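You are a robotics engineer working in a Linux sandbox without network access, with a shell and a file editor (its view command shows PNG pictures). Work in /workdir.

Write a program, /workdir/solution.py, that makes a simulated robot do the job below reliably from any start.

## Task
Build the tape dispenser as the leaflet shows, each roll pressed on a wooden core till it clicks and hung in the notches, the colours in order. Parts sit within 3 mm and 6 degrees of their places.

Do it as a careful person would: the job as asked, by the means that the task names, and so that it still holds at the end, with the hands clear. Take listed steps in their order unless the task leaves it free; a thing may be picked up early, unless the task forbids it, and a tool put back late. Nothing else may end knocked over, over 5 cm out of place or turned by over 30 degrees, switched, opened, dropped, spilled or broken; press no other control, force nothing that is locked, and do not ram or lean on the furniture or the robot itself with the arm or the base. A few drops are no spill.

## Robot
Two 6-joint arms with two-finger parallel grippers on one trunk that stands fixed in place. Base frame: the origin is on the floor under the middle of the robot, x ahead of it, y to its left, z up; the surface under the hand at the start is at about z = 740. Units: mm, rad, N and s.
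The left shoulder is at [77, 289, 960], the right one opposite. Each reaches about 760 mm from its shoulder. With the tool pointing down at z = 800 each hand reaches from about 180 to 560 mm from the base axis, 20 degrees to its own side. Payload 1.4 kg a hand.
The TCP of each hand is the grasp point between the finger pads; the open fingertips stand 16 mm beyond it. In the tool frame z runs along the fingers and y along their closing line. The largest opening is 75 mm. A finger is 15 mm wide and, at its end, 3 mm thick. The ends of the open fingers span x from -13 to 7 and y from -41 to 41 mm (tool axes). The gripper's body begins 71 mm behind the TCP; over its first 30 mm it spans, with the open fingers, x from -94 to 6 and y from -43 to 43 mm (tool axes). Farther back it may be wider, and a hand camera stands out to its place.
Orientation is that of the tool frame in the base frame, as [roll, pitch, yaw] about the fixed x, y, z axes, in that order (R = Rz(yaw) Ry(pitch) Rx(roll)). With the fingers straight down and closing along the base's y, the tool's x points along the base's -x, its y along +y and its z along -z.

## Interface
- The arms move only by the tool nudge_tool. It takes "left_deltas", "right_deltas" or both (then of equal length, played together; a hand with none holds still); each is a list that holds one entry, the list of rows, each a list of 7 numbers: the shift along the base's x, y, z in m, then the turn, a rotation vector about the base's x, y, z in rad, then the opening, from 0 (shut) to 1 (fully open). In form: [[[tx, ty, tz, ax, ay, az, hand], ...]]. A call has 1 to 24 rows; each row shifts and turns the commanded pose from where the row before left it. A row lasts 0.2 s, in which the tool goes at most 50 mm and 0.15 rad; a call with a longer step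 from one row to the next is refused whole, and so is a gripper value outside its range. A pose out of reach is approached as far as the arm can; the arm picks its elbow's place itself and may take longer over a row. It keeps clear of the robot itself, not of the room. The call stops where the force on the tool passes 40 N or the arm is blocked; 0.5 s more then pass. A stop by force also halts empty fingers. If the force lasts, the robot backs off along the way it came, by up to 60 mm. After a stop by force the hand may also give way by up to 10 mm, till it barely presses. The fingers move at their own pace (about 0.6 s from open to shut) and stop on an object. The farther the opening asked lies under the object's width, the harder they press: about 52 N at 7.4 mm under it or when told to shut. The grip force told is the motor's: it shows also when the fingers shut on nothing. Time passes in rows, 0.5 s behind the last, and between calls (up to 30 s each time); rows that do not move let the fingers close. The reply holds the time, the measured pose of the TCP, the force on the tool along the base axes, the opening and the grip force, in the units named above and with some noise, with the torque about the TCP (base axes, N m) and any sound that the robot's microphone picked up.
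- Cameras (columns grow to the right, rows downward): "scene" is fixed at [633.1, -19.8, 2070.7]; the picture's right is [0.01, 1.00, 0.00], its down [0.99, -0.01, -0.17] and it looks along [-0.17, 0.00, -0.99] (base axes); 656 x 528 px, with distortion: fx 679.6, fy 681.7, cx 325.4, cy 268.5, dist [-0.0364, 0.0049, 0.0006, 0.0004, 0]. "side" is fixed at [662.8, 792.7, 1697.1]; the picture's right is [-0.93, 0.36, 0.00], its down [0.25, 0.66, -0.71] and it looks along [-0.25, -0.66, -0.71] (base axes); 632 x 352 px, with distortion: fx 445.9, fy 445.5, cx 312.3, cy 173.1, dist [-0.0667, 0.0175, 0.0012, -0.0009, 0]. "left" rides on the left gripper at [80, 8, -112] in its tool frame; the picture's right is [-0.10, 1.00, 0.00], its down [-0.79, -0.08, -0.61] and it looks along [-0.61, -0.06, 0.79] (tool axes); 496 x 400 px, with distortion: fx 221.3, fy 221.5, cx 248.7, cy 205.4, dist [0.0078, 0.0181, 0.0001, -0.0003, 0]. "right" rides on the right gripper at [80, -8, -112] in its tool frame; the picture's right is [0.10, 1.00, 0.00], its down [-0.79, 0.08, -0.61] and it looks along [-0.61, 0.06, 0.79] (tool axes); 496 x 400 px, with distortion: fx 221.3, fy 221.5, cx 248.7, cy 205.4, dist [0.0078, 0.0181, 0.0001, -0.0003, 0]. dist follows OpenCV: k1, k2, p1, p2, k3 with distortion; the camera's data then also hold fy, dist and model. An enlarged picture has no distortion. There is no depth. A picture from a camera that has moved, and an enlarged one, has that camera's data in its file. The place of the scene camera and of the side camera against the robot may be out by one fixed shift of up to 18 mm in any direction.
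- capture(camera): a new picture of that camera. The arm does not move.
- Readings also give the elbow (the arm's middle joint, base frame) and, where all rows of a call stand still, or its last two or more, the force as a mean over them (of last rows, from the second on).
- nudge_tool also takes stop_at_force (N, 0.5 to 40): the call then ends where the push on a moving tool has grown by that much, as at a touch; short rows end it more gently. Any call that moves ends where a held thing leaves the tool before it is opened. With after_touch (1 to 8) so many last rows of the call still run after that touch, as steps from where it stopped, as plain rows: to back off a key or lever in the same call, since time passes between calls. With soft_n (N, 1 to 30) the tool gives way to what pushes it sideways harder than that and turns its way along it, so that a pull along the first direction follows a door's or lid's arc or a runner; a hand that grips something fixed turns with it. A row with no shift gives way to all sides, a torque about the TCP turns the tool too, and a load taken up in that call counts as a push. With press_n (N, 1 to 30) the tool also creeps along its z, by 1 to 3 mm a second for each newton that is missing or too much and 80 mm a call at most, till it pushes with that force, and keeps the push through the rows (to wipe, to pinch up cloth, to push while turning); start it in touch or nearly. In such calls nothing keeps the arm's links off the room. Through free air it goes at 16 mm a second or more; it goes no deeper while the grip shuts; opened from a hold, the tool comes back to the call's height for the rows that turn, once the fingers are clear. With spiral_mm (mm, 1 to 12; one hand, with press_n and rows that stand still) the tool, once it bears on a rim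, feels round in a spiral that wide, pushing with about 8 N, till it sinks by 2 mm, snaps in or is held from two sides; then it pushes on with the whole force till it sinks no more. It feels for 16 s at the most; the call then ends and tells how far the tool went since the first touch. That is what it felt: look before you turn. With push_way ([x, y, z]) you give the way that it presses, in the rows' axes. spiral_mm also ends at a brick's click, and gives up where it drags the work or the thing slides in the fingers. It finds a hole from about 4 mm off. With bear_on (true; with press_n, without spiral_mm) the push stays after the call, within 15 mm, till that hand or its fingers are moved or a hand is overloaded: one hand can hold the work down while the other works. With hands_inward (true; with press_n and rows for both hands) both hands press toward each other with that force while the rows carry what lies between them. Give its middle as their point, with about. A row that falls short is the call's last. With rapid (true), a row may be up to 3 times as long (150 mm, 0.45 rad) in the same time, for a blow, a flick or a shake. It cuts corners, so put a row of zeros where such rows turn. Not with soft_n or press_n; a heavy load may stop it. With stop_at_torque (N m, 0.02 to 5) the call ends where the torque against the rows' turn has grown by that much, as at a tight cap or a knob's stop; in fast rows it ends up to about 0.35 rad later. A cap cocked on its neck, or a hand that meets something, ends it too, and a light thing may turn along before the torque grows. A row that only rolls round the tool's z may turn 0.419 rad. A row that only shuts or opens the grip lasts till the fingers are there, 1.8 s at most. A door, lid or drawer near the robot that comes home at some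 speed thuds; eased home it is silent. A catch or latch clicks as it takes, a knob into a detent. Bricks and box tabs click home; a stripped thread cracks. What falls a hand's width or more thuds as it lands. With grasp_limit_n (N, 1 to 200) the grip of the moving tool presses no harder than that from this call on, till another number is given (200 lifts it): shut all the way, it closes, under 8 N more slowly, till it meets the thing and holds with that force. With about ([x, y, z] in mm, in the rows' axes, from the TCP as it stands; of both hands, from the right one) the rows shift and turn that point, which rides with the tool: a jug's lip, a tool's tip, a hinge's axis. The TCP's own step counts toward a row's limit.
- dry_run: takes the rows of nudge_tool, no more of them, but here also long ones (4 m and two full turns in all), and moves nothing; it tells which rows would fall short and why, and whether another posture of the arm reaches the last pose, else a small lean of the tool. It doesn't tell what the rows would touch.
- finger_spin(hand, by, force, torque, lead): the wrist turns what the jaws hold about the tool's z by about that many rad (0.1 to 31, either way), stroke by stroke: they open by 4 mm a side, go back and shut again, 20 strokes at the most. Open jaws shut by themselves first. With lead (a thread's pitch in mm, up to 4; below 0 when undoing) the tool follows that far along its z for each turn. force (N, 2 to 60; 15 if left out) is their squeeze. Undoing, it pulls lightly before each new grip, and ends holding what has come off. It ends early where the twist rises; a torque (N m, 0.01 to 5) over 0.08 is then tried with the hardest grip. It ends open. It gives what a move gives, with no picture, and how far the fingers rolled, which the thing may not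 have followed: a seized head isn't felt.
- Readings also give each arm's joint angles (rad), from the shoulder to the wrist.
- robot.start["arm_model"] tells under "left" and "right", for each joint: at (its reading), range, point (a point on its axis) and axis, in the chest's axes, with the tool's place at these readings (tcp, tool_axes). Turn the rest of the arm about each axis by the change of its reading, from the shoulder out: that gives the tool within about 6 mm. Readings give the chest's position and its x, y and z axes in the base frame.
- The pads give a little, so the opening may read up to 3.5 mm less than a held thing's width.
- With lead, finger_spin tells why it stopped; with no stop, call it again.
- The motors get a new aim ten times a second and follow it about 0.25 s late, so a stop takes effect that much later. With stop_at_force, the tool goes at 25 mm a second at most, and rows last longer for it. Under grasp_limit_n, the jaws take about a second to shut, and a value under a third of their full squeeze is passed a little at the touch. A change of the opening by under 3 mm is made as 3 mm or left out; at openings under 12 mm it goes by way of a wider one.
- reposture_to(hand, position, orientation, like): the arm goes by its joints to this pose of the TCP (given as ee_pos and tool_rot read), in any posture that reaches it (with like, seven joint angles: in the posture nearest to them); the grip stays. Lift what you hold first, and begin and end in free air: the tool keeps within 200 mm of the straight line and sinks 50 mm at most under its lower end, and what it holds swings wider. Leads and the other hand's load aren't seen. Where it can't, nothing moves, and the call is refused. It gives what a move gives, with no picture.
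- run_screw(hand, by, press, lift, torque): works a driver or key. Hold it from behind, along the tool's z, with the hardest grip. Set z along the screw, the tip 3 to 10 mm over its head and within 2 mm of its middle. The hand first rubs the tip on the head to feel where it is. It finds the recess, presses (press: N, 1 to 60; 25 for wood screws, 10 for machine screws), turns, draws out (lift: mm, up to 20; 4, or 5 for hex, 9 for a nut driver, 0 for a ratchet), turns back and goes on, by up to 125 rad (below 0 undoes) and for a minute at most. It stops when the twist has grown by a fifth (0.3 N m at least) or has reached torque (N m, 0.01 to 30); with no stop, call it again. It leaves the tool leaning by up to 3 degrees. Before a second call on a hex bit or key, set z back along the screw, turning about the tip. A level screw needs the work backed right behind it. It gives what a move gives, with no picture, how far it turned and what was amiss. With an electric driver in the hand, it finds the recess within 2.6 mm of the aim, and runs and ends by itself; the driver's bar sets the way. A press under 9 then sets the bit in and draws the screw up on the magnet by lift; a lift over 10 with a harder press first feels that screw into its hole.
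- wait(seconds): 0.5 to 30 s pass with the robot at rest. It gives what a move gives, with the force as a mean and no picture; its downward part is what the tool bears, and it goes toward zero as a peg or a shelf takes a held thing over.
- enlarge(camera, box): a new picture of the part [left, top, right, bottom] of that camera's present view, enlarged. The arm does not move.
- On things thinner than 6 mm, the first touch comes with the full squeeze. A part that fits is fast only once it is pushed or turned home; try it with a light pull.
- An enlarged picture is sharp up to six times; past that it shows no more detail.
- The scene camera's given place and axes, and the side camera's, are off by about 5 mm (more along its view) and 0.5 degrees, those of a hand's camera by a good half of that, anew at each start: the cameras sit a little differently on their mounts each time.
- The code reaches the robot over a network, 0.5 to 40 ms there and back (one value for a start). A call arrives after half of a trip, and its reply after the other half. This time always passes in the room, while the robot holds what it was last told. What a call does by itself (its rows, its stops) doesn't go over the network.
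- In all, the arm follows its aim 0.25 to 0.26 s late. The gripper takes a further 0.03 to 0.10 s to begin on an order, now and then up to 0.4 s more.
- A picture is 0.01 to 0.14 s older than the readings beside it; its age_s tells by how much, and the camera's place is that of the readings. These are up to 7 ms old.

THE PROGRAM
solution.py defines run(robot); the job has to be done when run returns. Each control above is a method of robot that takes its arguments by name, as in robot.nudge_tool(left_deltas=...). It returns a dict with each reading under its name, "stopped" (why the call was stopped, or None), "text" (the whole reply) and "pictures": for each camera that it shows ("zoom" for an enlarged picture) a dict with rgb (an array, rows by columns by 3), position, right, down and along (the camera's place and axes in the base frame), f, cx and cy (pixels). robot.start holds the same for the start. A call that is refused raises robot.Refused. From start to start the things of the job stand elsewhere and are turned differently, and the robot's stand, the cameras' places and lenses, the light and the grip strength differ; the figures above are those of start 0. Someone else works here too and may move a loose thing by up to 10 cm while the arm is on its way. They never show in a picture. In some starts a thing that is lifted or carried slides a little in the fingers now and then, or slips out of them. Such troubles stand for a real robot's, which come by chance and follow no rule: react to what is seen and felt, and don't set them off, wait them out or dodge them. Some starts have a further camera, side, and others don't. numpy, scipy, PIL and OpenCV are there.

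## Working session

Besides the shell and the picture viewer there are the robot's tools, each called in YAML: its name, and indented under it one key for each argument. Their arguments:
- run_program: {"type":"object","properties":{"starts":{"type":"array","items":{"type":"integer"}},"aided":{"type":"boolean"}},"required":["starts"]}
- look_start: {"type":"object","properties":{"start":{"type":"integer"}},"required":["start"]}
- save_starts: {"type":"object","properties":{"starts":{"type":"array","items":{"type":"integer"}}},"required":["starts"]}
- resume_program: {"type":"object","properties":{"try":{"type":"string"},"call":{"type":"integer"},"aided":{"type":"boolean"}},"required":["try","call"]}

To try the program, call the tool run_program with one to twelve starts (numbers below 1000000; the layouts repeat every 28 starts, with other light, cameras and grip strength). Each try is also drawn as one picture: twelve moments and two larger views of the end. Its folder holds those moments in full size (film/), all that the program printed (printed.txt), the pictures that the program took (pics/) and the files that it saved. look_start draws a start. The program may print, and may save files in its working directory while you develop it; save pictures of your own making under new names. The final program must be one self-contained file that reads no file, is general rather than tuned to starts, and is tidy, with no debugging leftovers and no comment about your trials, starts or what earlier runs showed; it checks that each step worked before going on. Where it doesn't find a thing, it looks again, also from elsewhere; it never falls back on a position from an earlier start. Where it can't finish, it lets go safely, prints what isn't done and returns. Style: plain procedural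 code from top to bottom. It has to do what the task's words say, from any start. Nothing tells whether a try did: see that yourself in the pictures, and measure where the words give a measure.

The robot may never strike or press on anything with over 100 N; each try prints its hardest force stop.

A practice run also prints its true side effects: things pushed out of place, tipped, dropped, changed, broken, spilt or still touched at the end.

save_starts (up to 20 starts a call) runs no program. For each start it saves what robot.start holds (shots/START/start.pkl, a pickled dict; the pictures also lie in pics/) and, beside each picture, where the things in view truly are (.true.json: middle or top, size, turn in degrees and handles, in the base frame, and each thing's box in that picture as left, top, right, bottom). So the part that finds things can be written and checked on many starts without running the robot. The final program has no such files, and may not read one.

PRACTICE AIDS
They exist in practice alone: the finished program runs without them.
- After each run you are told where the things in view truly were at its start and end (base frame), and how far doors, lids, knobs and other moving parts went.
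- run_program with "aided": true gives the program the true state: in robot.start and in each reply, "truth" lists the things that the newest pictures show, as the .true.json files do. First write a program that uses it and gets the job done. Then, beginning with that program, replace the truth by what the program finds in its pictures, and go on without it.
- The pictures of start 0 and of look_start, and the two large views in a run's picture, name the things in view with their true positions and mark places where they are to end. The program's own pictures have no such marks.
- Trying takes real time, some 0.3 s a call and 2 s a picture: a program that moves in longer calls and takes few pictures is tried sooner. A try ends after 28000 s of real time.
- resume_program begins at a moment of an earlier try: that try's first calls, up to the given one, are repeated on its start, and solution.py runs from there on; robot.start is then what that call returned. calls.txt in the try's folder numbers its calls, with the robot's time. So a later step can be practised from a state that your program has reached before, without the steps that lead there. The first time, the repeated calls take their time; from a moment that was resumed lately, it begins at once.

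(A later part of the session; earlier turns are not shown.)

```bash
cd /workdir && ls && cat mk.sh && wc -l src/*.py && cat tmp/ds.py
```

```text
__pycache__
dev
mk.sh
pics
runs
shots
solution.py
src
start0
tmp
#!/bin/bash
cd /workdir; cat src/*.py "$@" > solution.py; python -m py_compile solution.py
   151 src/a_math.py
   173 src/b_camera.py
   253 src/c_shapes.py
   170 src/c_sight.py
   515 src/d_arm.py
   343 src/e_find.py
   256 src/f_plan.py
   332 src/g_hands.py
   155 src/h_job.py
  2348 total
exec(open('/workdir/tmp/lib.py').read())
import os,re
def index():
    D={}
    for d in sorted(glob.glob('/workdir/runs/0*_start*')):
        r,s=re.match(r'.*/(\d+)_start(\d+)',d).groups()
        if int(r)>=29: D[int(s)]=d
    return D
DS=index()
def raw(f):
    j=json.load(open(f[:-4]+'.json')); j['rgb']=cv2.imread(f)[...,::-1]; return j
def files(s):
    F=sorted(glob.glob(DS[s]+'/pics/*.png')); kind=lambda f:f[:-4].split('_')[-1]
    first={kind(f):f for f in F if '/000_' in f}; F=[f for f in F if '/000_' not in f]
    assert kind(F[0])=='scene'; out=dict(first=first,scene=F[0],tiles=[],left=[],right=[]); stage=0
    for f in F[1:]:
        k=kind(f)
        if stage==0 and k=='zoom': out['tiles'].append(f)
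        elif stage<=1 and k=='left': stage=1; out['left'].append(f)
        elif stage in(1,2) and k=='right': stage=2; out['right'].append(f)
        else: break
    return out
def setup(s):
    "arms parked, nothing known"
    F=files(s); st=dict(load_start(s%28)); st['pictures']=dict(st['pictures']); st['pictures']['scene']=raw(F['first']['scene'])
    job.things=[]; job.trunk,job.mat=add_thing('trunk',TRUNK,shift(z=-TABLE_HEIGHT)),new_thing('mat',None,np.eye(4))
    job.arms=[new_arm(n,st) for n in('left','right')]
    for a in job.arms: a.motors=a.rest.copy()
    job.scene=prepare(raw(F['scene'])); return F
def scene_err(s):
    b=bench_frame(job.scene); B=bench_truth(s); m=(320,120,0)
    return np.r_[(apply(inverse(B)@b,m)-m)[:2],np.degrees(yaw_of(inverse(B)@b))]
def load_tiles(F):
    T=[prepare(raw(f)) for f in F['tiles']]
    for t in T: t.pose=job.scene.pose@inverse(job.scene.told)@t.told
    return T
def place_arms():
    bench=bench_frame(job.scene)
    for arm in job.arms: arm.shoulder=arm.first_shoulder=inverse(bench)@shift(z=TABLE_HEIGHT)@arm.shoulder
    job.trunk.pose=inverse(bench)
def replay(arm,f):
    "take the recorded picture f as a sight"
    global photograph
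    p=prepare(raw(f)); m=joints_for(arm.side,p.told@inverse(arm.lens_eye))
    arm.slack=np.clip(arm.slack+(m-arm.motors)/0.004,-1,1); arm.motors=m; photograph=lambda *a:p
    q=sight(arm); q.file=f; return q
_setup=setup
def setup(s):
    F=_setup(s)
    for a in job.arms:
        a.lens=prepare(raw(F['first'][a.name])); a.lens_eye=a.eye.copy()
    return F
def cachedR():
    R={}
    for k in(0,1): R.update(pickle.load(open(f'/workdir/tmp/ds_new{k}.pkl','rb')))
    return R
def true_slip(s,r,name):
    B=bench_truth(s); e=apply(inverse(B),(60,300 if name=='left' else -300,960))-r[name]['shoulder'][:3,3]
    return np.round(e[:2]/50)*50, e
def pics_of(s,r,name):
    slip=shift(*true_slip(s,r,name)[0]); P=[]
    for f,po,tool in r[name]['pics']:
        p=prepare(raw(f)); p.pose=slip@po; p.hand=hand_solids(slip@tool,75); P.append(p)
    return P
```

```bash
cd /workdir && diff -r tmp/src_046 src
```

```text
diff -r tmp/src_046/b_camera.py src/b_camera.py
4c4,5
< MAT_LOW, MAT_HIGH = np.array([-15.0, -25.0]), np.array([655.0, 265.0])
---
> MAT_LOW, MAT_HIGH = np.array([-15.0, -25.0]), np.array([645.0, 265.0])
> MAT_MIDDLE = (MAT_LOW + MAT_HIGH) / 2
141,158d141
< def find_mat(picture):
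<     """Sets the pose of a picture of the scene camera from the mat; green counts most just inside its outline."""
<     picture.pose = shift(z=-TABLE_HEIGHT) @ picture.told
<     mask, step, best = mat_mask(picture), 4, (-np.inf, None)
<     points = plane_points((-800, -800), (800, 800), step)
<     size = ((MAT_HIGH - MAT_LOW) / step).round().astype(int)
<     for yaw in np.radians(np.arange(-180, 0, 1.5)):
<         frame = flat(400, 0, yaw)
<         view = sample(mask, project(picture, apply(frame, points)))
<         inner, whole, outer = (cv2.boxFilter(view, -1, tuple(size + more), normalize=False) for more in (-8, 0, 16))
<         _, score, _, (column, row) = cv2.minMaxLoc(whole + 0.5 * (whole - inner) - (outer - whole))
<         if score > best[0]:
<             best = score, frame @ shift(*(points[row, column, :2] - (MAT_LOW + MAT_HIGH) / 2))
<     if best[0] < 0.2 * size.prod():
<         raise Trouble('the cutting mat is not in view')
<     picture.pose = inverse(best[1]) @ picture.pose
< 
< 
161c144
<     middle = shift(*(MAT_LOW + MAT_HIGH) / 2)
---
>     middle = shift(*MAT_MIDDLE)
182c165
<     away = job.scene.pose[:3, 3] - (*(MAT_LOW + MAT_HIGH) / 2, 0)
---
>     away = job.scene.pose[:3, 3] - (*MAT_MIDDLE, 0)
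diff -r tmp/src_046/d_arm.py src/d_arm.py
421,429c421
< def mat_agreement(picture, slip):
<     """How much of a picture shows the mat where it should, were its camera shifted by slip."""
<     moved = SimpleNamespace(**{**vars(picture), 'pose': slip @ picture.pose, 'hand': []})
<     pixels = plane_points((8, 8), picture.size - 8, 8)[..., :2].reshape(-1, 2)
<     ways = rays(picture, pixels) @ picture.pose[:3, :3].T
<     spots = moved.pose[:3, 3] + ways * (picture.pose[2, 3] / np.maximum(-ways[:, 2:], 0.05))
<     expected = np.all((spots[:, :2] > MAT_LOW) & (spots[:, :2] < MAT_HIGH), axis=1)
<     expected[expected] = in_view(moved, spots[expected], others())
<     return expected @ (2 * sample(mat_mask(picture), pixels) - 1)
---
> # ---------------------------------------------------------------- finding the mat and calibrating on it
430a423
> MAT_SPOTS = plane_points(MAT_LOW + 5, MAT_HIGH, 10).reshape(-1, 3)
432,433c425,461
< def count_squares(arm, pictures):
<     """The grid repeats itself; the outline of the mat tells whether the arm's views are a square out."""
---
> 
> def behind_arms(pictures):
>     """Notes in pictures of the scene camera where the arms stand."""
>     for picture in pictures:
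>         picture.hand = [solid for arm in job.arms for solid in arm_solids(arm)]
>     return pictures
> 
> 
> def mat_votes(picture, spots):
>     """What a picture says of spots on the table: 1 if green, 0 if dark or behind the robot, else less than 0."""
>     pixels = project(picture, spots)
>     green, lit = sample(mat_mask(picture), pixels), sample(picture.rgb, pixels).mean(-1) > 60
>     shown = in_view(picture, spots.reshape(-1, 3), [job.trunk]).reshape(green.shape)
>     return (green - 0.4 * (shown & lit) * (1 - green)).astype(np.float32)
> 
> 
> def find_mat(picture):
>     """Sets the pose of a picture of the scene camera from the mat's outline."""
>     picture.pose = shift(z=-TABLE_HEIGHT) @ picture.told
>     step, half, best = 4, 800, (-np.inf, None)
>     points, centre = plane_points((-half, -half), (half, half), step), shift(half / 2)
>     votes = mat_votes(*behind_arms([picture]), apply(centre, points))
>     size = ((MAT_HIGH - MAT_LOW) / step).round().astype(int)
>     for yaw in np.radians(np.arange(-180, 0, 1.5)):
>         view = sample(votes, apply(flat(half, half, yaw), points)[..., :2] / step)
>         inside, green_inside, green_near = (cv2.boxFilter(image, -1, tuple(size + more), normalize=False)
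>                                             for image, more in ((view, 0), (view.clip(0), 0), (view.clip(0), 16)))
>         _, score, _, (column, row) = cv2.minMaxLoc(inside - (green_near - green_inside))
>         if score > best[0]:
>             best = score, centre @ flat(0, 0, yaw) @ shift(*(points[row, column, :2] - MAT_MIDDLE))
>     if best[0] < 0.03 * size.prod():
>         raise Trouble('the cutting mat is not in view')
>     picture.pose = inverse(best[1]) @ picture.pose
> 
> 
> def count_squares(pictures, spots):
>     """The grid repeats itself, so pictures are shifted by whole squares till the spots are green. Returns the shift."""
435c463
<         return sum(mat_agreement(picture, slip) for picture in pictures[:5]) - 20 * slip[:2, 3].any()
---
>         return sum(mat_votes(picture, spots - slip[:3, 3]).sum() for picture in pictures) - 20 * slip[:2, 3].any()
438,445c466,469
<     if slip[:2, 3].any():
<         for view in arm.views:
<             view.camera = slip @ view.camera
<         for picture in pictures:
<             for placed in [picture] + picture.hand[:3]:
<                 placed.pose = slip @ placed.pose
<         calibrate(arm)
<         arm.drift = np.zeros(6)
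---
>     for picture in pictures:
>         for placed in [picture] + picture.hand:
>             placed.pose = slip @ placed.pose
>     return slip
480c504,509
<         count_squares(arm, pictures)
---
>         slip = count_squares(pictures, MAT_SPOTS)
>         if slip[:2, 3].any():
>             for view in arm.views:
>                 view.camera = slip @ view.camera
>             calibrate(arm)
>             arm.drift = np.zeros(6)
diff -r tmp/src_046/e_find.py src/e_find.py
28c28
<     beside = [block((35, 500), (-315, 0), (0, 32)), block((120, 500), (-315, 0), (0, 70)), slope + (112, 0, 0)]
---
>     beside = [block((45, 500), (-315, 0), (0, 32)), block((130, 500), (-315, 0), (0, 70)), slope + (122, 0, 0)]
31c31
<     job.leaflet = add_thing('leaflet', LEAFLET, shift(MAT_HIGH[0] / 2, MAT_HIGH[1]))
---
>     job.leaflet = add_thing('leaflet', LEAFLET, shift(MAT_MIDDLE[0], MAT_HIGH[1]))
36c36
<     xs = np.arange(MAT_HIGH[0] / 2, MAT_HIGH[0] - 20, 5)
---
>     xs = np.arange(MAT_MIDDLE[0], MAT_HIGH[0] - 10, 5)
49,55d48
< def behind_arms(tiles):
<     """Notes in pictures of the scene camera where the arms stand."""
<     for tile in tiles:
<         tile.hand = [solid for arm in job.arms for solid in arm_solids(arm)]
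<     return tiles
< 
< 
332c325,327
<     pictures = tiles + survey(job.arms[0]) + survey(job.arms[1])
---
>     views = survey(job.arms[0]) + survey(job.arms[1])
>     bare = np.max([mat_votes(view, MAT_SPOTS) for view in views], axis=0) > 0.5
>     job.scene.pose, pictures = count_squares(tiles, MAT_SPOTS[bare]) @ job.scene.pose, tiles + views
```

```bash
cd /workdir && sed -n 415,515p src/d_arm.py && sed -n 1,75p src/e_find.py && sed -n 310,343p src/e_find.py
```

```text
def park(arm):
    """Takes the arm out of the other's way and the scene camera's view."""
    if np.abs(arm.motors - arm.rest).max() > 0.1:
        travel(arm, arm.rest + arm.link_fit[:6])


# ---------------------------------------------------------------- finding the mat and calibrating on it

MAT_SPOTS = plane_points(MAT_LOW + 5, MAT_HIGH, 10).reshape(-1, 3)


def behind_arms(pictures):
    """Notes in pictures of the scene camera where the arms stand."""
    for picture in pictures:
        picture.hand = [solid for arm in job.arms for solid in arm_solids(arm)]
    return pictures


def mat_votes(picture, spots):
    """What a picture says of spots on the table: 1 if green, 0 if dark or behind the robot, else less than 0."""
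    pixels = project(picture, spots)
    green, lit = sample(mat_mask(picture), pixels), sample(picture.rgb, pixels).mean(-1) > 60
    shown = in_view(picture, spots.reshape(-1, 3), [job.trunk]).reshape(green.shape)
    return (green - 0.4 * (shown & lit) * (1 - green)).astype(np.float32)


def find_mat(picture):
    """Sets the pose of a picture of the scene camera from the mat's outline."""
    picture.pose = shift(z=-TABLE_HEIGHT) @ picture.told
    step, half, best = 4, 800, (-np.inf, None)
    points, centre = plane_points((-half, -half), (half, half), step), shift(half / 2)
    votes = mat_votes(*behind_arms([picture]), apply(centre, points))
    size = ((MAT_HIGH - MAT_LOW) / step).round().astype(int)
    for yaw in np.radians(np.arange(-180, 0, 1.5)):
        view = sample(votes, apply(flat(half, half, yaw), points)[..., :2] / step)
        inside, green_inside, green_near = (cv2.boxFilter(image, -1, tuple(size + more), normalize=False)
                                            for image, more in ((view, 0), (view.clip(0), 0), (view.clip(0), 16)))
        _, score, _, (column, row) = cv2.minMaxLoc(inside - (green_near - green_inside))
        if score > best[0]:
            best = score, centre @ flat(0, 0, yaw) @ shift(*(points[row, column, :2] - MAT_MIDDLE))
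    if best[0] < 0.03 * size.prod():
        raise Trouble('the cutting mat is not in view')
    picture.pose = inverse(best[1]) @ picture.pose


def count_squares(pictures, spots):
    """The grid repeats itself, so pictures are shifted by whole squares till the spots are green. Returns the shift."""
    def merit(slip):
        return sum(mat_votes(picture, spots - slip[:3, 3]).sum() for picture in pictures) - 20 * slip[:2, 3].any()

    slip = max((shift(x, y) for x in (0, -50, 50) for y in (0, -50, 50)), key=merit)
    for picture in pictures:
        for placed in [picture] + picture.hand:
            placed.pose = slip @ placed.pose
    return slip


def gauge_fingers(arm, pictures):
    """Fixes the camera's place in the hand by where its pictures show the open fingers."""
    views = [SimpleNamespace(**{**vars(picture), 'pose': arm.first_eye, 'hand': []}) for picture in pictures]
    found = fit(new_thing('jaws', JAWS, np.eye(4)), views, EYE_DOUBT * (1.3, 1.3, 1.5, 1, 1, 1), blockers=[])
    if found.score > 0.55:
        arm.first_eye, arm.eye_doubt = inverse(found.pose) @ arm.first_eye, found.doubt * (0.3, 0.3, 0.3, 1, 1, 1)
        calibrate(arm)
        arm.drift = np.zeros(6)


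def survey(arm):
    """Looks at the grid from varied postures till the arm is calibrated. Returns the pictures."""
    rng, postures, pictures = np.random.default_rng(1), [], []
    for _ in range(3000):
        place = rng.uniform((0, -20, 120), (640, 170, 180))
        outward = np.arctan2(*(place - arm.shoulder[:3, 3])[1::-1])
        lean = pointing(outward + rng.uniform(-1.6, 1.6), rng.uniform(-0.5, 0.3)) @ rx(rng.uniform(-0.35, 0.35))
        camera, links = pose(lean, place) @ arm.eye, links_for(arm, pose(lean, place), 0.12)
        centre = camera[:2, 3] - camera[:2, 2] * camera[2, 3] / camera[2, 2]
        if links is not None and np.all((centre > MAT_LOW + 70) & (centre < MAT_HIGH - 70)) \
                and clearance(arm, links, FULL_OPENING, others()) > 50:
            postures.append(links)
        if len(postures) == 60:
            break
    visited = []
    park(partner(arm))
    while postures and len(arm.views) < 8 and len(visited) < 14:
        novelty = [min((np.linalg.norm(links - old) for old in visited), default=-np.linalg.norm(links[4:] - (1.57, 0)))
                   for links in postures]
        visited.append(postures.pop(int(np.argmax(novelty))))
        travel(arm, visited[-1])
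        pictures += [picture for picture in [sight(arm)] if picture.support]
        slip = count_squares(pictures, MAT_SPOTS)
        if slip[:2, 3].any():
            for view in arm.views:
                view.camera = slip @ view.camera
            calibrate(arm)
            arm.drift = np.zeros(6)
    if len(arm.views) < 4:
        raise Trouble(f'the {arm.name} hand does not find the grid')
    gauge_fingers(arm, pictures)
    return pictures


# ---------------------------------------------------------------- where everything is

TURNS = np.radians(np.arange(0, 360, 5))


def level(where):
    return flat(*where[:2, 3], yaw_of(where))


def move_thing(thing, where):
    """Gives a thing a new pose; what stands in it goes along."""
    for other in job.things:
        if other.on is thing:
            other.pose = where @ inverse(thing.pose) @ other.pose
    thing.pose = where


def add_thing(name, shape, where=None, on=None):
    """Enters a thing; without a pose, as one that has yet to be found."""
    job.things.append(new_thing(name, shape, np.eye(4) if where is None else where, on))
    job.things[-1].lost = where is None
    return job.things[-1]


def add_room():
    """Enters the next bench, the wall, and the leaflet that leans back from the far edge of the mat."""
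    slope = np.array([(x, y, z) for x in (0, 1500) for y, z in ((-15, 0), (130, 263), (190, 0))], float)
    beside = [block((45, 500), (-315, 0), (0, 32)), block((130, 500), (-315, 0), (0, 70)), slope + (122, 0, 0)]
    add_thing('next bench', make_shape(beside), shift(*MAT_HIGH))
    add_thing('wall', make_shape([block((-1000, 1000), (185, 300), (0, 800))]), shift(*MAT_HIGH))
    job.leaflet = add_thing('leaflet', LEAFLET, shift(MAT_MIDDLE[0], MAT_HIGH[1]))


def find_leaflet(pictures):
    """Places the leaflet by its right margin, the last strip of paper along the mat's far edge, and by its outline."""
    xs = np.arange(MAT_MIDDLE[0], MAT_HIGH[0] - 10, 5)
    spots = np.array([(x, MAT_HIGH[1] - 4 + 0.555 * z, z) for x in xs for z in range(10, 80, 10)])
    paper, looks = 0.0, 0.05
    for picture in pictures:
        pixels = project(picture, spots)
        shown = in_view(picture, spots, others(job.leaflet)) & (sample(picture.rgb, pixels).max(1) > 50)
        paper, looks = paper + shown * colour_match(picture, pixels, 'paper'), looks + shown
    white = gaussian_filter1d((paper / looks).reshape(len(xs), -1).mean(1), 1) > 0.4
    if white.any():
        job.leaflet.pose = shift(xs[white][-1] + 3 - LEAFLET.corners[:, 0].max(), MAT_HIGH[1] - 4)
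        job.leaflet.pose = fit(job.leaflet, pictures, (5, 5, 0.3, 0.01, 0.001, 0.02)).pose


def look_from_above():
    """Enlarged pictures by the scene camera, with both arms out of its way."""
    for arm in job.arms:
        park(arm)
    return behind_arms(scene_tiles())


def holder_of(thing):
    return next((arm for arm in job.arms if arm.held is thing), None)


def is_free(shape, where, seat=None, roughly=False):
    """Whether a shape can stand there without cutting into anything but its seat; roughly tries only its heart."""
    heart = apply(where, shape.middle + 0.4 * (shape.skin - shape.middle))
    inner = np.r_[heart, heart * (1, 1, 0) + (0, 0, 6), apply(where, shape.skin[:0] if roughly else shape.skin)]
    things = others(job.jig if shape is CORE else seat, *(arm.held for arm in job.arms))
    return room_for(inner, np.zeros(len(inner)), things) > -3


def play_of(thing):
    """How far a resting thing may be from where it was last seen, along and about its own level axes."""
    if not thing.shape.grips:
        return ON_TABLE * 0.7
    if thing.on is not None and thing.name in ('cheek', 'rail'):
        return np.array([1.2, 1.0, 0.2, 0.003, 0.01, 0.012])
    if abs(thing.pose[2, :3]).max() < 0.99:
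        return np.array([2.5, 2.5, 0.8, 0.05, 0.05, 0.001])
        reset_aim(arm)
        park(arm)
    job.scene = photograph('scene')
    find_mat(job.scene)
    tiles = scene_tiles()
    refine_scene(tiles)
    bench = bench_frame(job.scene)
    for arm in job.arms:
        arm.shoulder = arm.first_shoulder = inverse(bench) @ shift(z=TABLE_HEIGHT) @ arm.shoulder
    job.trunk.pose = inverse(bench)
    add_room()
    find_leaflet(behind_arms(tiles))
    job.jig, job.base = add_thing('jig', JIG), add_thing('base', BASE)
    rack, holder = add_thing('rack', FULL_RACK), add_thing('holder', FULL_HOLDER)
    find_lost(tiles)
    views = survey(job.arms[0]) + survey(job.arms[1])
    bare = np.max([mat_votes(view, MAT_SPOTS) for view in views], axis=0) > 0.5
    job.scene.pose, pictures = count_squares(tiles, MAT_SPOTS[bare]) @ job.scene.pose, tiles + views
    left, right = (arm.shoulder[:3, 3] for arm in job.arms)
    heading = np.arctan2(*(left - right)[1::-1]) - np.pi / 2
    job.trunk.pose = flat(*(left + right)[:2] / 2, heading, -TABLE_HEIGHT) @ shift(-60)
    find_leaflet(pictures)
    job.jig.lost = job.base.lost = rack.lost = holder.lost = True
    search(pictures)
    align_rack(rack, pictures)
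    job.rolls = [add_thing(f'{colour} roll', ROLLS[colour]) for colour in TAPES]
    job.cores = [add_thing('core', CORE) for _ in TAPES]
    search(pictures)
    rack.shape, holder.shape = RACK, HOLDER
    job.cheeks = [add_thing('cheek', CHEEK, level(rack.pose) @ shift(x, 0, FLOOR), rack) for x in RACK_SLOTS]
    job.rail = add_thing('rail', RAIL, level(holder.pose) @ shift(z=FLOOR), holder)
    add_places(rack, holder)
```

```bash
cd /workdir && cat src/b_camera.py && cat tmp/lib.py && ls -t tmp | head -30
```

```text
# ---------------------------------------------------------------- pictures and the mat's grid

TABLE_HEIGHT = 740.0
MAT_LOW, MAT_HIGH = np.array([-15.0, -25.0]), np.array([645.0, 265.0])
MAT_MIDDLE = (MAT_LOW + MAT_HIGH) / 2
AREA_LOW, AREA_HIGH = np.array([-60.0, -60.0]), np.array([720.0, 450.0])


def prepare(raw):
    """A picture without distortion; told is the camera's pose as the robot gives it."""
    rgb = raw['rgb']
    if 'dist' in raw:
        lens = np.array([[raw['f'], 0, raw['cx']], [0, raw.get('fy', raw['f']), raw['cy']], [0, 0, 1]])
        ideal = np.array([[raw['f'], 0, raw['cx']], [0, raw['f'], raw['cy']], [0, 0, 1]])
        maps = cv2.initUndistortRectifyMap(lens, np.array(raw['dist'], float), None, ideal, rgb.shape[1::-1],
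                                           cv2.CV_32F)
        rgb = cv2.remap(rgb, *maps, cv2.INTER_CUBIC, borderMode=cv2.BORDER_REPLICATE)
    axes = Rotation.from_matrix(np.array([raw['right'], raw['down'], raw['along']]).T).as_matrix()
    return SimpleNamespace(rgb=rgb.astype(np.float32), f=raw['f'], centre=np.array([raw['cx'], raw['cy']]) - 0.5,
                           size=np.array(rgb.shape[1::-1]), told=pose(axes, raw['position']), pose=None,
                           hand=[], chroma=None)


def photograph(camera, box=None):
    if box is None:
        return prepare(job.robot.capture(camera=camera)['pictures'][camera])
    return prepare(job.robot.enlarge(camera=camera, box=[int(edge) for edge in box])['pictures']['zoom'])


def project(picture, points):
    local = (np.asarray(points, float) - picture.pose[:3, 3]) @ picture.pose[:3, :3]
    return picture.f * local[..., :2] / np.maximum(local[..., 2:], 1e-3) + picture.centre


def in_frame(picture, pixels, border=2):
    return np.all((pixels > border) & (pixels < picture.size - 1 - border), axis=-1)


def rays(picture, pixels):
    return np.concatenate([(pixels - picture.centre) / picture.f, np.ones(pixels.shape[:-1] + (1,))], axis=-1)


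def sample(image, pixels):
    """The image's values at any array of pixel places."""
    places = np.clip(pixels, -1e4, 1e4).astype(np.float32).reshape(-1, 2)
    padded = np.concatenate([places, np.zeros((1024 - len(places) % 1024, 2), np.float32)]).reshape(-1, 1024, 2)
    values = cv2.remap(image, padded, None, cv2.INTER_LINEAR).reshape((-1,) + image.shape[2:])
    return values[:len(places)].reshape(pixels.shape[:-1] + image.shape[2:])


def plane_points(low, high, step, z=0.0):
    x, y = np.meshgrid(*(np.arange(*span) for span in zip(low, high, step * np.ones(2))))
    return np.stack([x, y, np.full(x.shape, z)], axis=-1)


def mat_mask(picture):
    red, green, blue = cv2.split(cv2.GaussianBlur(picture.rgb, (0, 0), 1.2) + 4)
    return ((green > 1.2 * red) & (blue > 0.72 * green) & (blue < 1.25 * green)).astype(np.float32)


def grid_lines(picture):
    """Points on the light lines of the mat: rays through each, along its line and beside it, and its strength."""
    sigma = 1.1 if picture.f < 900 else 1.5
    light = np.log(picture.rgb.mean(2) + 12)
    x = np.arange(-7, 8)
    bell = np.exp(-x * x / 2 / sigma ** 2) / (sigma * np.sqrt(2 * np.pi))
    taps = [bell, bell * x / sigma ** 2, bell * (x * x - sigma ** 2) / sigma ** 4]
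    gx, gy, xx, xy, yy = (cv2.sepFilter2D(light, cv2.CV_32F, taps[a], taps[b])
                          for a, b in ((1, 0), (0, 1), (2, 0), (1, 1), (0, 2)))
    root = np.hypot(xx - yy, 2 * xy)
    ridge = (root - xx - yy) / 2
    angle = 0.5 * np.arctan2(-2 * xy, yy - xx)
    off_line = (gx * np.cos(angle) + gy * np.sin(angle)) / np.maximum(ridge, 1e-6)
    found = (ridge > 0.004) & (np.abs(off_line) < 0.55) & (np.abs(root - ridge) < 0.45 * ridge)
    normals = np.c_[np.cos(angle[found]), np.sin(angle[found])]
    pixels = np.argwhere(found)[:, ::-1] + off_line[found][:, None] * normals
    mask, colour = mat_mask(picture), sample(picture.rgb, pixels)
    keep = (sample(mask, pixels + 3 * sigma * normals) > 0.9) & (sample(mask, pixels - 3 * sigma * normals) > 0.9)
    keep &= colour[:, 1] > 1.05 * colour[:, 0]
    pixels, normals, strength = pixels[keep], normals[keep], ridge[found][keep]
    return (rays(picture, np.stack([pixels, pixels + normals[:, ::-1] * (-1, 1), pixels + normals])),
            strength / np.percentile(np.r_[strength, 0.02], 97))


def grid_guesses(lines, guess, spread):
    """Camera poses near guess under which the strong lines fall on a 50 mm grid."""
    strong = np.nonzero(lines[1] > 0.45)[0]
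    strong = strong[::len(strong) // 250 + 1]
    first, second = lines[0][:2, strong] @ guess[:3, :3].T
    across = np.argmax(np.abs(np.cross(first, second)[:, :2]), axis=1)
    x = np.random.default_rng(0).multivariate_normal(np.zeros(6), spread, 4000)
    ways = (Rotation.from_rotvec(x[:, 3:]).as_matrix() @ first.T).astype(np.float32)
    reach = (guess[2, 3] + x[:, 2:3]).astype(np.float32) / np.maximum(-ways[:, 2], 0.05)
    score = 0
    for axis in (0, 1):
        phase = (ways[:, axis] * reach)[:, across == axis] * np.float32(2 * np.pi / 50)
        cosine, sine = np.cos(phase).sum(1), np.sin(phase).sum(1)
        score = score + np.hypot(cosine, sine) / max(len(strong), 1)
        x[:, axis] += (25 - np.arctan2(sine, cosine) * 25 / np.pi - guess[axis, 3] - x[:, axis]) % 50 - 25
    far = np.einsum('ij,jk,ik->i', x, np.linalg.inv(spread), x)
    return [twist(guess, x[i]) for i in np.argsort(0.004 * far - score)[:4]]


def grid_fit(lines, camera, spread):
    """Refines a camera pose on the grid; also tells its doubt, how many strong lines' points fit, and their share."""
    local, strength = lines
    prior, index, strong = np.linalg.inv(spread), np.arange(len(strength)), strength > 0.45
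    for pitch, width in ((50, 4), (50, 2.5), (50, 1.5), (50, 0.8), (10, 0.6), (10, 0.4), (10, 0.4)):
        ways = local @ camera[:3, :3].T
        hit, along, beside = ways * (camera[2, 3] / np.maximum(-ways[..., 2:], 0.05))
        axis = np.argmin(np.abs(along - hit)[:, :2], axis=1)
        scale = np.abs(beside - hit)[index, axis] + 1e-6
        usable = (np.abs(along - hit)[index, axis] < 0.3 * np.abs(along - hit)[index, 1 - axis]) & (scale < 2.5)
        error = (hit[index, axis] + camera[axis, 3] + pitch / 2) % pitch - pitch / 2
        slope = np.eye(3)[axis] - np.outer(hit[index, axis] / hit[:, 2], (0, 0, 1))
        J = np.c_[slope, np.cross(hit, slope)]
        weight = (usable & (strong | (pitch == 10))) * np.minimum(2 * strength, 1) ** 2
        weight /= (1 + (error / np.maximum(width, 0.5 * scale)) ** 2) ** 2 * (scale ** 2 + (width / 2) ** 2)
        H = J.T * weight @ J
        camera = twist(camera, -np.linalg.solve(H + prior, J.T @ (weight * error)))
    fits = usable & strong & (np.abs((hit[index, axis] + camera[axis, 3] + 25) % 50 - 25) < np.maximum(scale, 0.5))
    return SimpleNamespace(camera=camera, doubt=np.linalg.inv(0.05 * H + 0.01 * prior), count=int(fits.sum()),
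                           share=fits.sum() / max((usable & strong).sum(), 1))


def localise(picture, lines, guess, spread):
    """Sets the picture's pose from the grid and a guess with its spread. Returns what the grid alone says, or None."""
    picture.pose = guess
    if len(lines[1]) < 100:
        return None
    starts = [guess] + (grid_guesses(lines, guess, spread) if np.trace(spread[:3, :3]) > 9 else [])
    found = max((grid_fit(lines, start, spread) for start in starts), key=lambda found: found.count)
    x = gap(found.camera, guess)
    surprise = x @ np.linalg.solve(spread + found.doubt, x)
    if found.count < 60 or found.share < 0.8 or surprise > (400 if found.count > 400 and found.share > 0.93 else 50):
        return None
    spread = spread * max(surprise / 12, 1)
    picture.pose = twist(guess, spread @ np.linalg.solve(spread + found.doubt, x))
    return found


def bench_frame(picture):
    """The frame of the mat in the base frame, by a picture of the scene camera."""
    middle = shift(*MAT_MIDDLE)
    bench = picture.told @ inverse(picture.pose) @ middle
    return flat(*bench[:2, 3], yaw_of(bench), TABLE_HEIGHT) @ inverse(middle)


def scene_tiles():
    """Enlarged pictures of the whole work area by the scene camera."""
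    tiles, size = [], (AREA_HIGH - AREA_LOW) / (3, 2)
    for corner in plane_points(AREA_LOW, AREA_HIGH - 1, size).reshape(-1, 3):
        pixels = project(job.scene, corner + block((-15, size[0] + 15), (-15, size[1] + 15), (0, 30)))
        low, high = np.clip([pixels.min(0), pixels.max(0)], 0, job.scene.size)
        if np.all(high - low > 40):
            tiles.append(photograph('scene', np.r_[low, high]))
            tiles[-1].pose = job.scene.pose @ inverse(job.scene.told) @ tiles[-1].told
    return tiles


def refine_scene(tiles):
    """Sharpens the scene camera's pose on the grid in its enlarged pictures."""
    found = [grid_lines(tile) for tile in tiles]
    local = [lines[0] @ tile.told[:3, :3].T @ job.scene.told[:3, :3] for lines, tile in zip(found, tiles)]
    away = job.scene.pose[:3, 3] - (*MAT_MIDDLE, 0)
    pivot = lever(away)
    pivot[:3, 2] = away / away[2]
    localise(job.scene, (np.concatenate(local, axis=1), np.concatenate([lines[1] for lines in found])),
             job.scene.pose, pivot @ np.diag([6, 6, 15, 0.008, 0.008, 0.015]) ** 2 @ pivot.T)
    for tile in tiles:
        tile.pose = job.scene.pose @ inverse(job.scene.told) @ tile.told


import sys,glob,pickle,json,time; sys.path.insert(0,'/workdir/tmp')
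from mont import mont
for _f in sorted(glob.glob('/workdir/src/*.py')): exec(compile(open(_f).read(),_f,'exec'))
np.set_printoptions(precision=2,suppress=True,linewidth=200)
def load_start(s): return pickle.load(open(f'/workdir/shots/{s}/start.pkl','rb'))
def truths(s):
    th={}
    for f in glob.glob(f'/workdir/shots/{s%28}/pics/*.true.json'):
        for t in json.load(open(f))['things']: th[(t['name'],tuple(t['centre']))]=t
    return list(th.values())
def bench_truth(s):
    r=[t for t in truths(s) if t['name']=='combed rail'][0]
    return flat(*r['centre'][:2],np.radians(r['yaw']),740)@shift(-125,-70)
def bgr(p): return np.clip(p.rgb[...,::-1],0,255).astype('u1').copy()
def ortho(p,low,high,step=1,z=0): return np.clip(sample(p.rgb,project(p,plane_points(low,high,step,z)))[::-1,:,::-1],0,255).astype('u1').copy()
def rect(p,O,U,V,ur,vr,res=.15,tick=5):
    us=np.arange(*ur,res);vs=np.arange(vr[1],vr[0],-res);A,B=np.meshgrid(us,vs)
    X=np.array(O,float)+A[...,None]*np.array(U,float)+B[...,None]*np.array(V,float)
    o=np.clip(sample(p.rgb,project(p,X))[...,::-1],0,255).astype('u1').copy()
    for a in np.arange(np.ceil(ur[0]/tick)*tick,ur[1],tick):
        for b in np.arange(np.ceil(vr[0]/tick)*tick,vr[1],tick):
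            cv2.circle(o,(int(round((a-ur[0])/res)),int(round((vr[1]-b)/res))),1,(255,0,255),-1)
        if a%(2*tick)==0: cv2.putText(o,'%d'%a,(int((a-ur[0])/res)-10,o.shape[0]-3),0,.4,(255,0,255),1)
    for b in np.arange(np.ceil(vr[0]/tick)*tick,vr[1],tick):
        if b%(2*tick)==0: cv2.putText(o,'%d'%b,(0,int((vr[1]-b)/res)+4),0,.4,(255,0,255),1)
    return o
def load_log(run,s=None):
    L=pickle.load(open(glob.glob(f'/workdir/runs/{run}*/log.pkl' if s is None else f'/workdir/runs/{run}_start{s}/log.pkl')[0],'rb'))
    for e in L:
        if 'pic' in e:
            p=e['pic']; p.rgb=cv2.imdecode(p.rgb,1)[...,::-1].astype('f4'); p.chroma=None; p.hand=hand_solids(p.pose@inverse(e['eye']),e['width']) if 'eye' in e else []
    return L
S15=[2,4,5,7,9,11,12,13,15,19,21,27]
def tiles_of(L): return [e['pic'] for e in L if e['kind']=='scene' and e['cam']=='scene'][1:7]
def mosaic(tiles,low=(-60,-60),high=(720,450),step=1,z=0):
    P=plane_points(low,high,step,z); out=np.zeros(P.shape[:2]+(3,),'f4'); best=np.full(P.shape[:2],0.)
    for p in tiles:
        px=project(p,P); d=np.minimum(px,p.size-1-px).min(-1); m=d>best; out[m]=sample(p.rgb,px)[m]; best[m]=d[m]
    return np.clip(out[::-1,:,::-1],0,255).astype('u1').copy()

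def overlay(p,things,k=2,crop=None,blockers=None):
    im=cv2.resize(bgr(p),None,fx=k,fy=k,interpolation=cv2.INTER_CUBIC); allp=[]
    for t in things:
        if t.shape.edges is None: continue
        S=edge_samples(p,t.shape,t.pose,[b for b in (things if blockers is None else blockers) if b is not t])
        for q in S.pixels: cv2.circle(im,tuple(np.rint((q+.5)*k-.5).astype(int)),1,(255,0,255),-1)
    if crop is not None:
        px=(project(p,apply(crop.pose,crop.shape.corners))+.5)*k; c=(px.min(0)+px.max(0))/2; r=np.ptp(px,axis=0).max()/2*1.3
        im=cv2.warpAffine(im,np.array([[1,0,r-c[0]],[0,1,r-c[1]]]).round(),(int(2*r),int(2*r)))
    return im
def scene_of(run,s):
    L=load_log(run,s); job.things=[]; job.scene=[e for e in L if e['kind']=='scene'][0]['pic']; T=tiles_of(L); find_mat(job.scene); refine_scene(T); return L,T

def things_of(e): return [new_thing(n,eval(s),p) for n,s,p in e['things'] if s]
def entry(L,n): return [e for e in L if e['kind']=='sight' and e['pic'].n==n][0]
def show(run,s,ns,cols=3,w=520,out='tmp/a.png',crop=None,k=2):
    L=load_log(run,s); ims=[]; lab=[]
    for n in ns:
        e=entry(L,n); p=e['pic']; TH=things_of(e)
        im=cv2.resize(bgr(p),None,fx=k,fy=k,interpolation=cv2.INTER_CUBIC); last=None
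        for f in e['fits']:
            sh=eval(f['shape']); p.pose=f['camera']; p.hand=hand_solids(p.pose@inverse(e['eye']),e['width'])
            S=edge_samples(p,sh,f['pose'],[b for b in TH if not(b.shape is sh and np.abs(b.pose-f['first']).max()<8)])
            for q in S.pixels: cv2.circle(im,tuple(np.rint((q+.5)*k-.5).astype(int)),1,(255,0,255) if f['name']==e['held'] else (255,255,0),-1)
            if crop and crop in f['name']: last=(project(p,apply(f['pose'],sh.corners))+.5)*k
        if not e['fits']: im=overlay(p,TH,k)
        if last is not None:
            c=(last.min(0)+last.max(0))/2; r=np.ptp(last,axis=0).max()/2*1.4
            im=cv2.warpAffine(im,np.array([[1,0,r-c[0]],[0,1,r-c[1]]]).round(),(int(2*r),int(2*r)))
        ims.append(im); lab.append(n)
    mont(ims,out,cols,w,lab)
def later_tiles(L,k):
    "k-th set of scene tiles (0 = first), posed; call scene_of first"
    T=[e['pic'] for e in L if e['kind']=='scene' and e['cam']=='scene'][1+6*k:7+6*k]
    for t in T: t.pose=job.scene.pose@inverse(job.scene.told)@t.told
    return T
e1.py
q.py
q3.py
q2.py
o0
votes0.pkl
votes1.pkl
o1
ds.py
ds_new0.pkl
ds_new1.pkl
new_mat.py
a.png
ds_old.pkl
src_046
solution_046.py
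fix44.py
ho2.py
ho.py
restore.py
seen.py
solution_043.py
src_043
tidy.py
order.py
src_042
leaf5.py
leaf4.py
leaf3.pkl
leaf3.py
```

```bash
cd /workdir && cat tmp/q.py; echo ------; cat tmp/q2.py; echo ------; cat tmp/q3.py; echo -----; sed -n 1,175p src/d_arm.py
```

```text
exec(open('/workdir/tmp/ds.py').read()); exec(open('/workdir/tmp/new_mat.py').read())
R=cachedR(); P=plane_points((-60,-60),(700,300),1)
for s in list(R)[3::16]:
    G=0;N=0
    for n in('left','right'):
        for p in pics_of(s,R[s],n):
            px=project(p,P); w=in_view(p,P.reshape(-1,3),[]).reshape(P.shape[:2])*np.minimum(p.f*p.pose[2,3]/((P-p.pose[:3,3])**2).sum(2),1)**3*(sample(p.rgb,px).max(-1)>35)
            G=G+w*sample(mat_mask(p),px); N=N+w
    G=G/(N+1e-9)>.5
    x=np.nonzero(G[60:300].mean(0)>.3)[0]-60; y=np.nonzero(G[:,60:680].mean(1)>.3)[0]-60
    print(s,s%28,x[0],x[-1],y[0],y[-1])
------
import numpy as np,pickle,itertools
np.set_printoptions(precision=2,suppress=True,linewidth=200)
V={}
for k in(0,1): V.update(pickle.load(open(f'/workdir/tmp/votes{k}.pkl','rb')))
def table(v):
    return np.array([[v[20+dy:20+dy+58,20+dx:20+dx+134].sum() for dx in(-10,0,10)] for dy in(-10,0,10)])
def margin(v):
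    t=table(v); m=t[1,1]; t[1,1]=-1e9; return (m-t.max())/100
def votes(P,lam,thr,mode):
    P=np.array(P,'f4'); g,sh,b,w=P.transpose(1,0,2,3); v=g-lam*sh*(b*255>thr)*(1-g)
    if mode=='sum': return v.sum(0)
    if mode=='w': return (v*np.minimum(w,1)).sum(0)
    if mode=='clip': return (v*np.minimum(w,1)).sum(0).clip(-lam,1)
if __name__=='__main__':
  for who,n in(('scene',1),('tiles',6),('left',1),('left',3),('left',8),('right',1),('right',3),('right',8)):
    for mode in('sum','w','clip'):
      row=[]
      for lam,thr in((.2,60),(.4,60),(.7,60),(.4,90),(1,90)):
        m=np.array([margin(votes(v[who][:n],lam,thr,mode)) for v in V.values()]); row.append('%d bad min %.2f p5 %.2f'%((m<=0).sum(),m.min(),np.percentile(m,5)))
      print(who,n,mode,' | '.join(row))
------
exec(open('/workdir/tmp/q2.py').read().split("if __name__")[0])
for lam,thr in((.4,60),(.4,80),(.5,80)):
    m=[];m0=[]
    for s,v in V.items():
        bare=(np.array(v['left']+v['right'],'f4')[:,0].max(0)>.5)[20:78,20:154]
        x=votes(v['tiles'],lam,thr,'sum')
        t=np.array([[(x[20+dy:78+dy,20+dx:154+dx]*bare).sum() for dx in(-10,0,10)] for dy in(-10,0,10)]); a=t[1,1]; t[1,1]=-1e9; m.append((a-t.max())/100); m0.append(margin(x))
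    m=np.array(m); o=np.argsort(m)[:4]; print(lam,thr,[(list(V)[i],round(m[i],1),round(m0[i],1)) for i in o],np.percentile(m,5))
    for who in('left','right'):
        print(who,[round(min(margin(votes(v[who][:n],lam,thr,'sum')) for v in V.values()),1) for n in range(1,9)])
for l in range(28):
    G=np.mean([np.array(v['left']+v['right'],'f4')[:,0].max(0) for s,v in V.items() if s%28==l],0)
    print(l,-15+5*(G[20:78].mean(0)[140:160]/G[20:78].mean(0)[146:150].max()).clip(0,1)[10:].sum().round(1)+650,end=' | ')
-----
# ---------------------------------------------------------------- the arms: what is read, and what is true

JOINT_DOUBT = np.array([1.5, 1.2, 1.5, 2.0, 2.0, 2.0]) * 1e-3
# Per joint: offset of the reading, sag per N m, play under load, play against the last way of turning.
LINK_MEAN = np.r_[np.zeros(6), 0, 0.001, 0.001, 0.006, 0.002, 0, np.zeros(6), -0.003, np.full(5, -0.0007)]
LINK_DOUBT = np.r_[np.full(6, 0.04), 1e-6, 0.002, 0.002, np.full(3, 0.005), 1e-6, np.full(5, 0.002), np.full(6, 0.001)]
STAND_DOUBT, EYE_DOUBT = np.array([15, 15, 6, 0.015, 0.015, 0.02]), np.array([3, 3, 3, 0.005, 0.005, 0.005])
FRICTION = np.array([0.005, 0.014, 0.007, 0.006, 0.006, 0.006])
LAG_MEAN, LAG_DOUBT = np.r_[0, -0.004, np.zeros(4), FRICTION], np.diag(np.tile(FRICTION / 3, 2) ** 2)


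def new_arm(name, start):
    """An arm as read at the start, with a first guess of where its shoulder and its camera sit."""
    side = 1.0 if name == 'left' else -1.0
    arm = SimpleNamespace(name=name, side=side, motors=None, slack=np.zeros(6), link_fit=LINK_MEAN.copy(),
                          drift=np.zeros(6), views=[], opening=FULL_OPENING, held=None, grip=None, in_hand=None,
                          heard='', lag=LAG_MEAN, lag_doubt=LAG_DOUBT.copy(), aim=None, shunned=[],
                          eye_doubt=EYE_DOUBT, doubt=np.diag(np.r_[LINK_DOUBT, STAND_DOUBT, EYE_DOUBT] ** 2))
    read_arm(arm, start)
    arm.lens = prepare(start['pictures'][name])
    arm.shoulder = arm.first_shoulder = shift(60, 300 * side, 960 - TABLE_HEIGHT)
    arm.rest = resting_place(arm, start['pictures']['scene']['position'])
    arm.eye = arm.first_eye = inverse(chain(side, arm.motors)[0]) @ arm.lens.told
    return arm


def read_arm(arm, reply):
    """Takes the motors' angles from a reply, sharpened by the finer reading of the tool's place."""
    motors = np.array(reply[arm.name + '_joint angles'], float)[[0, 1, 3, 4, 5, 6]]
    tool, points, axes = chain(arm.side, motors)
    read = pose(Rotation.from_euler('xyz', reply[arm.name + '_tool_rot']).as_matrix(), reply[arm.name + '_ee_pos'])
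    weights = np.array([0.01, 0.01, 0.01, 1, 1, 1])
    motors += np.linalg.lstsq(np.r_[jacobian(points, axes, tool[:3, 3]) * weights[:, None], np.eye(6)],
                              np.r_[gap(read, tool) * weights, np.zeros(6)], rcond=None)[0]
    if arm.motors is not None:
        arm.slack = np.clip(arm.slack + (motors - arm.motors) / 0.004, -1, 1)
    arm.motors, arm.width = motors, reply[arm.name + '_grip_width']


def link_terms(arm, motors, slack):
    load = gravity_load(arm.side, motors)
    return np.array([np.ones(6), load, np.tanh(load / 0.05), slack])


def link_error(arm, terms):
    return (arm.link_fit.reshape(4, 6) * terms).sum(0)


def links_now(arm):
    """The true angles of the links."""
    return arm.motors + link_error(arm, link_terms(arm, arm.motors, arm.slack)) + arm.drift


def stand(arm):
    """The base frame, as far as this arm goes, in the frame of the mat."""
    return arm.shoulder @ shift(-60, -300 * arm.side, -960)


def arm_chain(arm, links):
    frame = stand(arm)
    tool, points, axes = chain(arm.side, links)
    return frame @ tool, apply(frame, points), axes @ frame[:3, :3].T


def tool_now(arm):
    return arm_chain(arm, links_now(arm))[0]


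def leeway(arm, links):
    """How far the joints are from their stops, and the elbow from being straight."""
    motors = links - arm.link_fit[:6]
    return min((motors - JOINT_LOW).min(), (JOINT_HIGH - motors).min(), (min(links[2], motors[2]) - STRAIGHT) / 2)


def links_for(arm, tool, margin=0.01):
    """The links' angles for a true pose of the tool, or None where it is out of reach."""
    links = joints_for(arm.side, inverse(stand(arm)) @ tool)
    return links if links is not None and leeway(arm, links) > margin else None


def camera_model(arm, motors, terms):
    """Where the hand's camera is expected, how that depends on the fitted figures, and the scatter left."""
    tool, points, axes = arm_chain(arm, motors + link_error(arm, terms))
    camera = tool @ arm.eye
    by_joint = jacobian(points, axes, camera[:3, 3])
    J = np.hstack([np.tile(by_joint, 4) * terms.ravel(), lever(camera[:3, 3] - arm.shoulder[:3, 3]),
                   np.kron(np.eye(2), tool[:3, :3]) @ lever(arm.eye[:3, 3])])
    return camera, J, by_joint * JOINT_DOUBT ** 2 @ by_joint.T + np.diag([0.3] * 3 + [0.001] * 3) ** 2


def calibrate(arm):
    """Fits the joints' errors and the places of shoulder and camera to all views of the grid so far."""
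    prior = np.r_[LINK_DOUBT, STAND_DOUBT, arm.eye_doubt] ** -2.0
    for round_number in range(4 if len(arm.views) < 12 else 1):
        off = np.r_[arm.link_fit - LINK_MEAN, gap(arm.shoulder, arm.first_shoulder),
                    gap(arm.eye @ inverse(arm.first_eye), np.eye(4))]
        H, pull = np.diag(prior), -prior * off
        for view in arm.views:
            camera, J, scatter = camera_model(arm, view.motors, view.terms)
            error, weight = gap(view.camera, camera), np.linalg.inv(scatter + view.doubt)
            if round_number > 1 or len(arm.views) >= 12:
                weight /= 1 + error @ weight @ error / 40
            H, pull = H + J.T @ weight @ J, pull + J.T @ weight @ error
        arm.doubt = np.linalg.inv(H)
        step = arm.doubt @ pull
        arm.link_fit = arm.link_fit + step[:24]
        arm.shoulder, arm.eye = twist(arm.shoulder, step[24:30]), twist(np.eye(4), step[30:]) @ arm.eye


def sight(arm, points=None):
    """A picture of the hand's camera, enlarged around the points; the grid in it corrects the arm's pose."""
    terms = link_terms(arm, arm.motors, arm.slack)
    guess, J, scatter = camera_model(arm, arm.motors, terms)
    box, arm.lens.pose = None, guess
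    if points is not None:
        pixels = np.clip(project(arm.lens, points), 0, arm.lens.size)
        half = np.clip(np.max(np.ptp(pixels, axis=0) / arm.lens.size) / 2 + 0.06, 0.3, 0.5) * arm.lens.size
        middle = np.clip((pixels.min(0) + pixels.max(0)) / 2, half, arm.lens.size - half)
        box = np.r_[middle - half, middle + half]
    picture = photograph(arm.name, box)
    picture.hand = hand_solids(guess @ inverse(arm.eye), arm.width)
    grid = localise(picture, grid_lines(picture), guess, J @ arm.doubt @ J.T + scatter)
    picture.support = grid.count if grid else 0
    if picture.support > 300:
        arm.views = [view for view in arm.views if np.abs(view.motors - arm.motors).max() > 0.1
                     or view.terms[3, 0] * terms[3, 0] < 0][-50:]
        arm.views.append(SimpleNamespace(motors=arm.motors, terms=terms, camera=grid.camera, doubt=grid.doubt))
        calibrate(arm)
    if not picture.support:
        picture.pose = tool_now(arm) @ arm.eye
    take_bearing(arm, picture)
    return picture


def take_bearing(arm, picture):
    """Puts the arm, and what it holds, where its camera is in a picture just taken."""
    picture.tool, arm.drift = picture.pose @ inverse(arm.eye), np.zeros(6)
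    tool, joints, axes = arm_chain(arm, links_now(arm))
    weights = np.array([1, 1, 1, 200, 200, 200])
    by_joint, error = jacobian(joints, axes, tool[:3, 3]) * weights[:, None], gap(picture.tool, tool) * weights
    arm.drift = np.linalg.solve(by_joint.T @ by_joint + 100 * np.eye(6), by_joint.T @ error)
    picture.hand = hand_solids(picture.tool, arm.width) + arm_solids(partner(arm))
    if arm.held:
        arm.held.pose = picture.tool @ arm.in_hand


def partner(arm):
    return job.arms[arm is job.arms[0]]


# ---------------------------------------------------------------- moving

STILL = np.array([0.5, 0.6, 0.8, 1.3, 1.8, 3.0]) * 1e-3
STIFFNESS = np.array([80.0, 80.0, 80.0, 40.0, 10.0, 10.0])
LAG_SCATTER, AIM_SCATTER = np.array([1.5, 1.5, 2.0, 2.0, 2.0, 2.0]) * 1e-3, np.array([0.5] * 3 + [0.002] * 3)


def reset_aim(arm):
    """Tells the arm to stay where it is, so that the commanded pose, on which all rows build, is known."""
    arm.aim = chain(arm.side, arm.motors)[0]
    try:
        read_arm(arm, job.robot.reposture_to(hand=arm.name, position=arm.aim[:3, 3].tolist(),
                                             orientation=Rotation.from_matrix(arm.aim[:3, :3]).as_euler('xyz').tolist(),
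                                             like=np.insert(arm.motors, 2, 0).tolist()))
    except job.robot.Refused:
        arm.lag_doubt[:6, :6] += np.diag(FRICTION ** 2)


def check_grip(arm):
    """Tells by the fingers' opening whether the held thing is there."""
    if abs(arm.width - arm.grip.width + 1) > 1.2 + 0.06 * arm.grip.width:
        thing, arm.held = arm.held, None
        thing.lost = thing.fallen = True
        raise Trouble(f'the {thing.name} is not in the {arm.name} hand')
```

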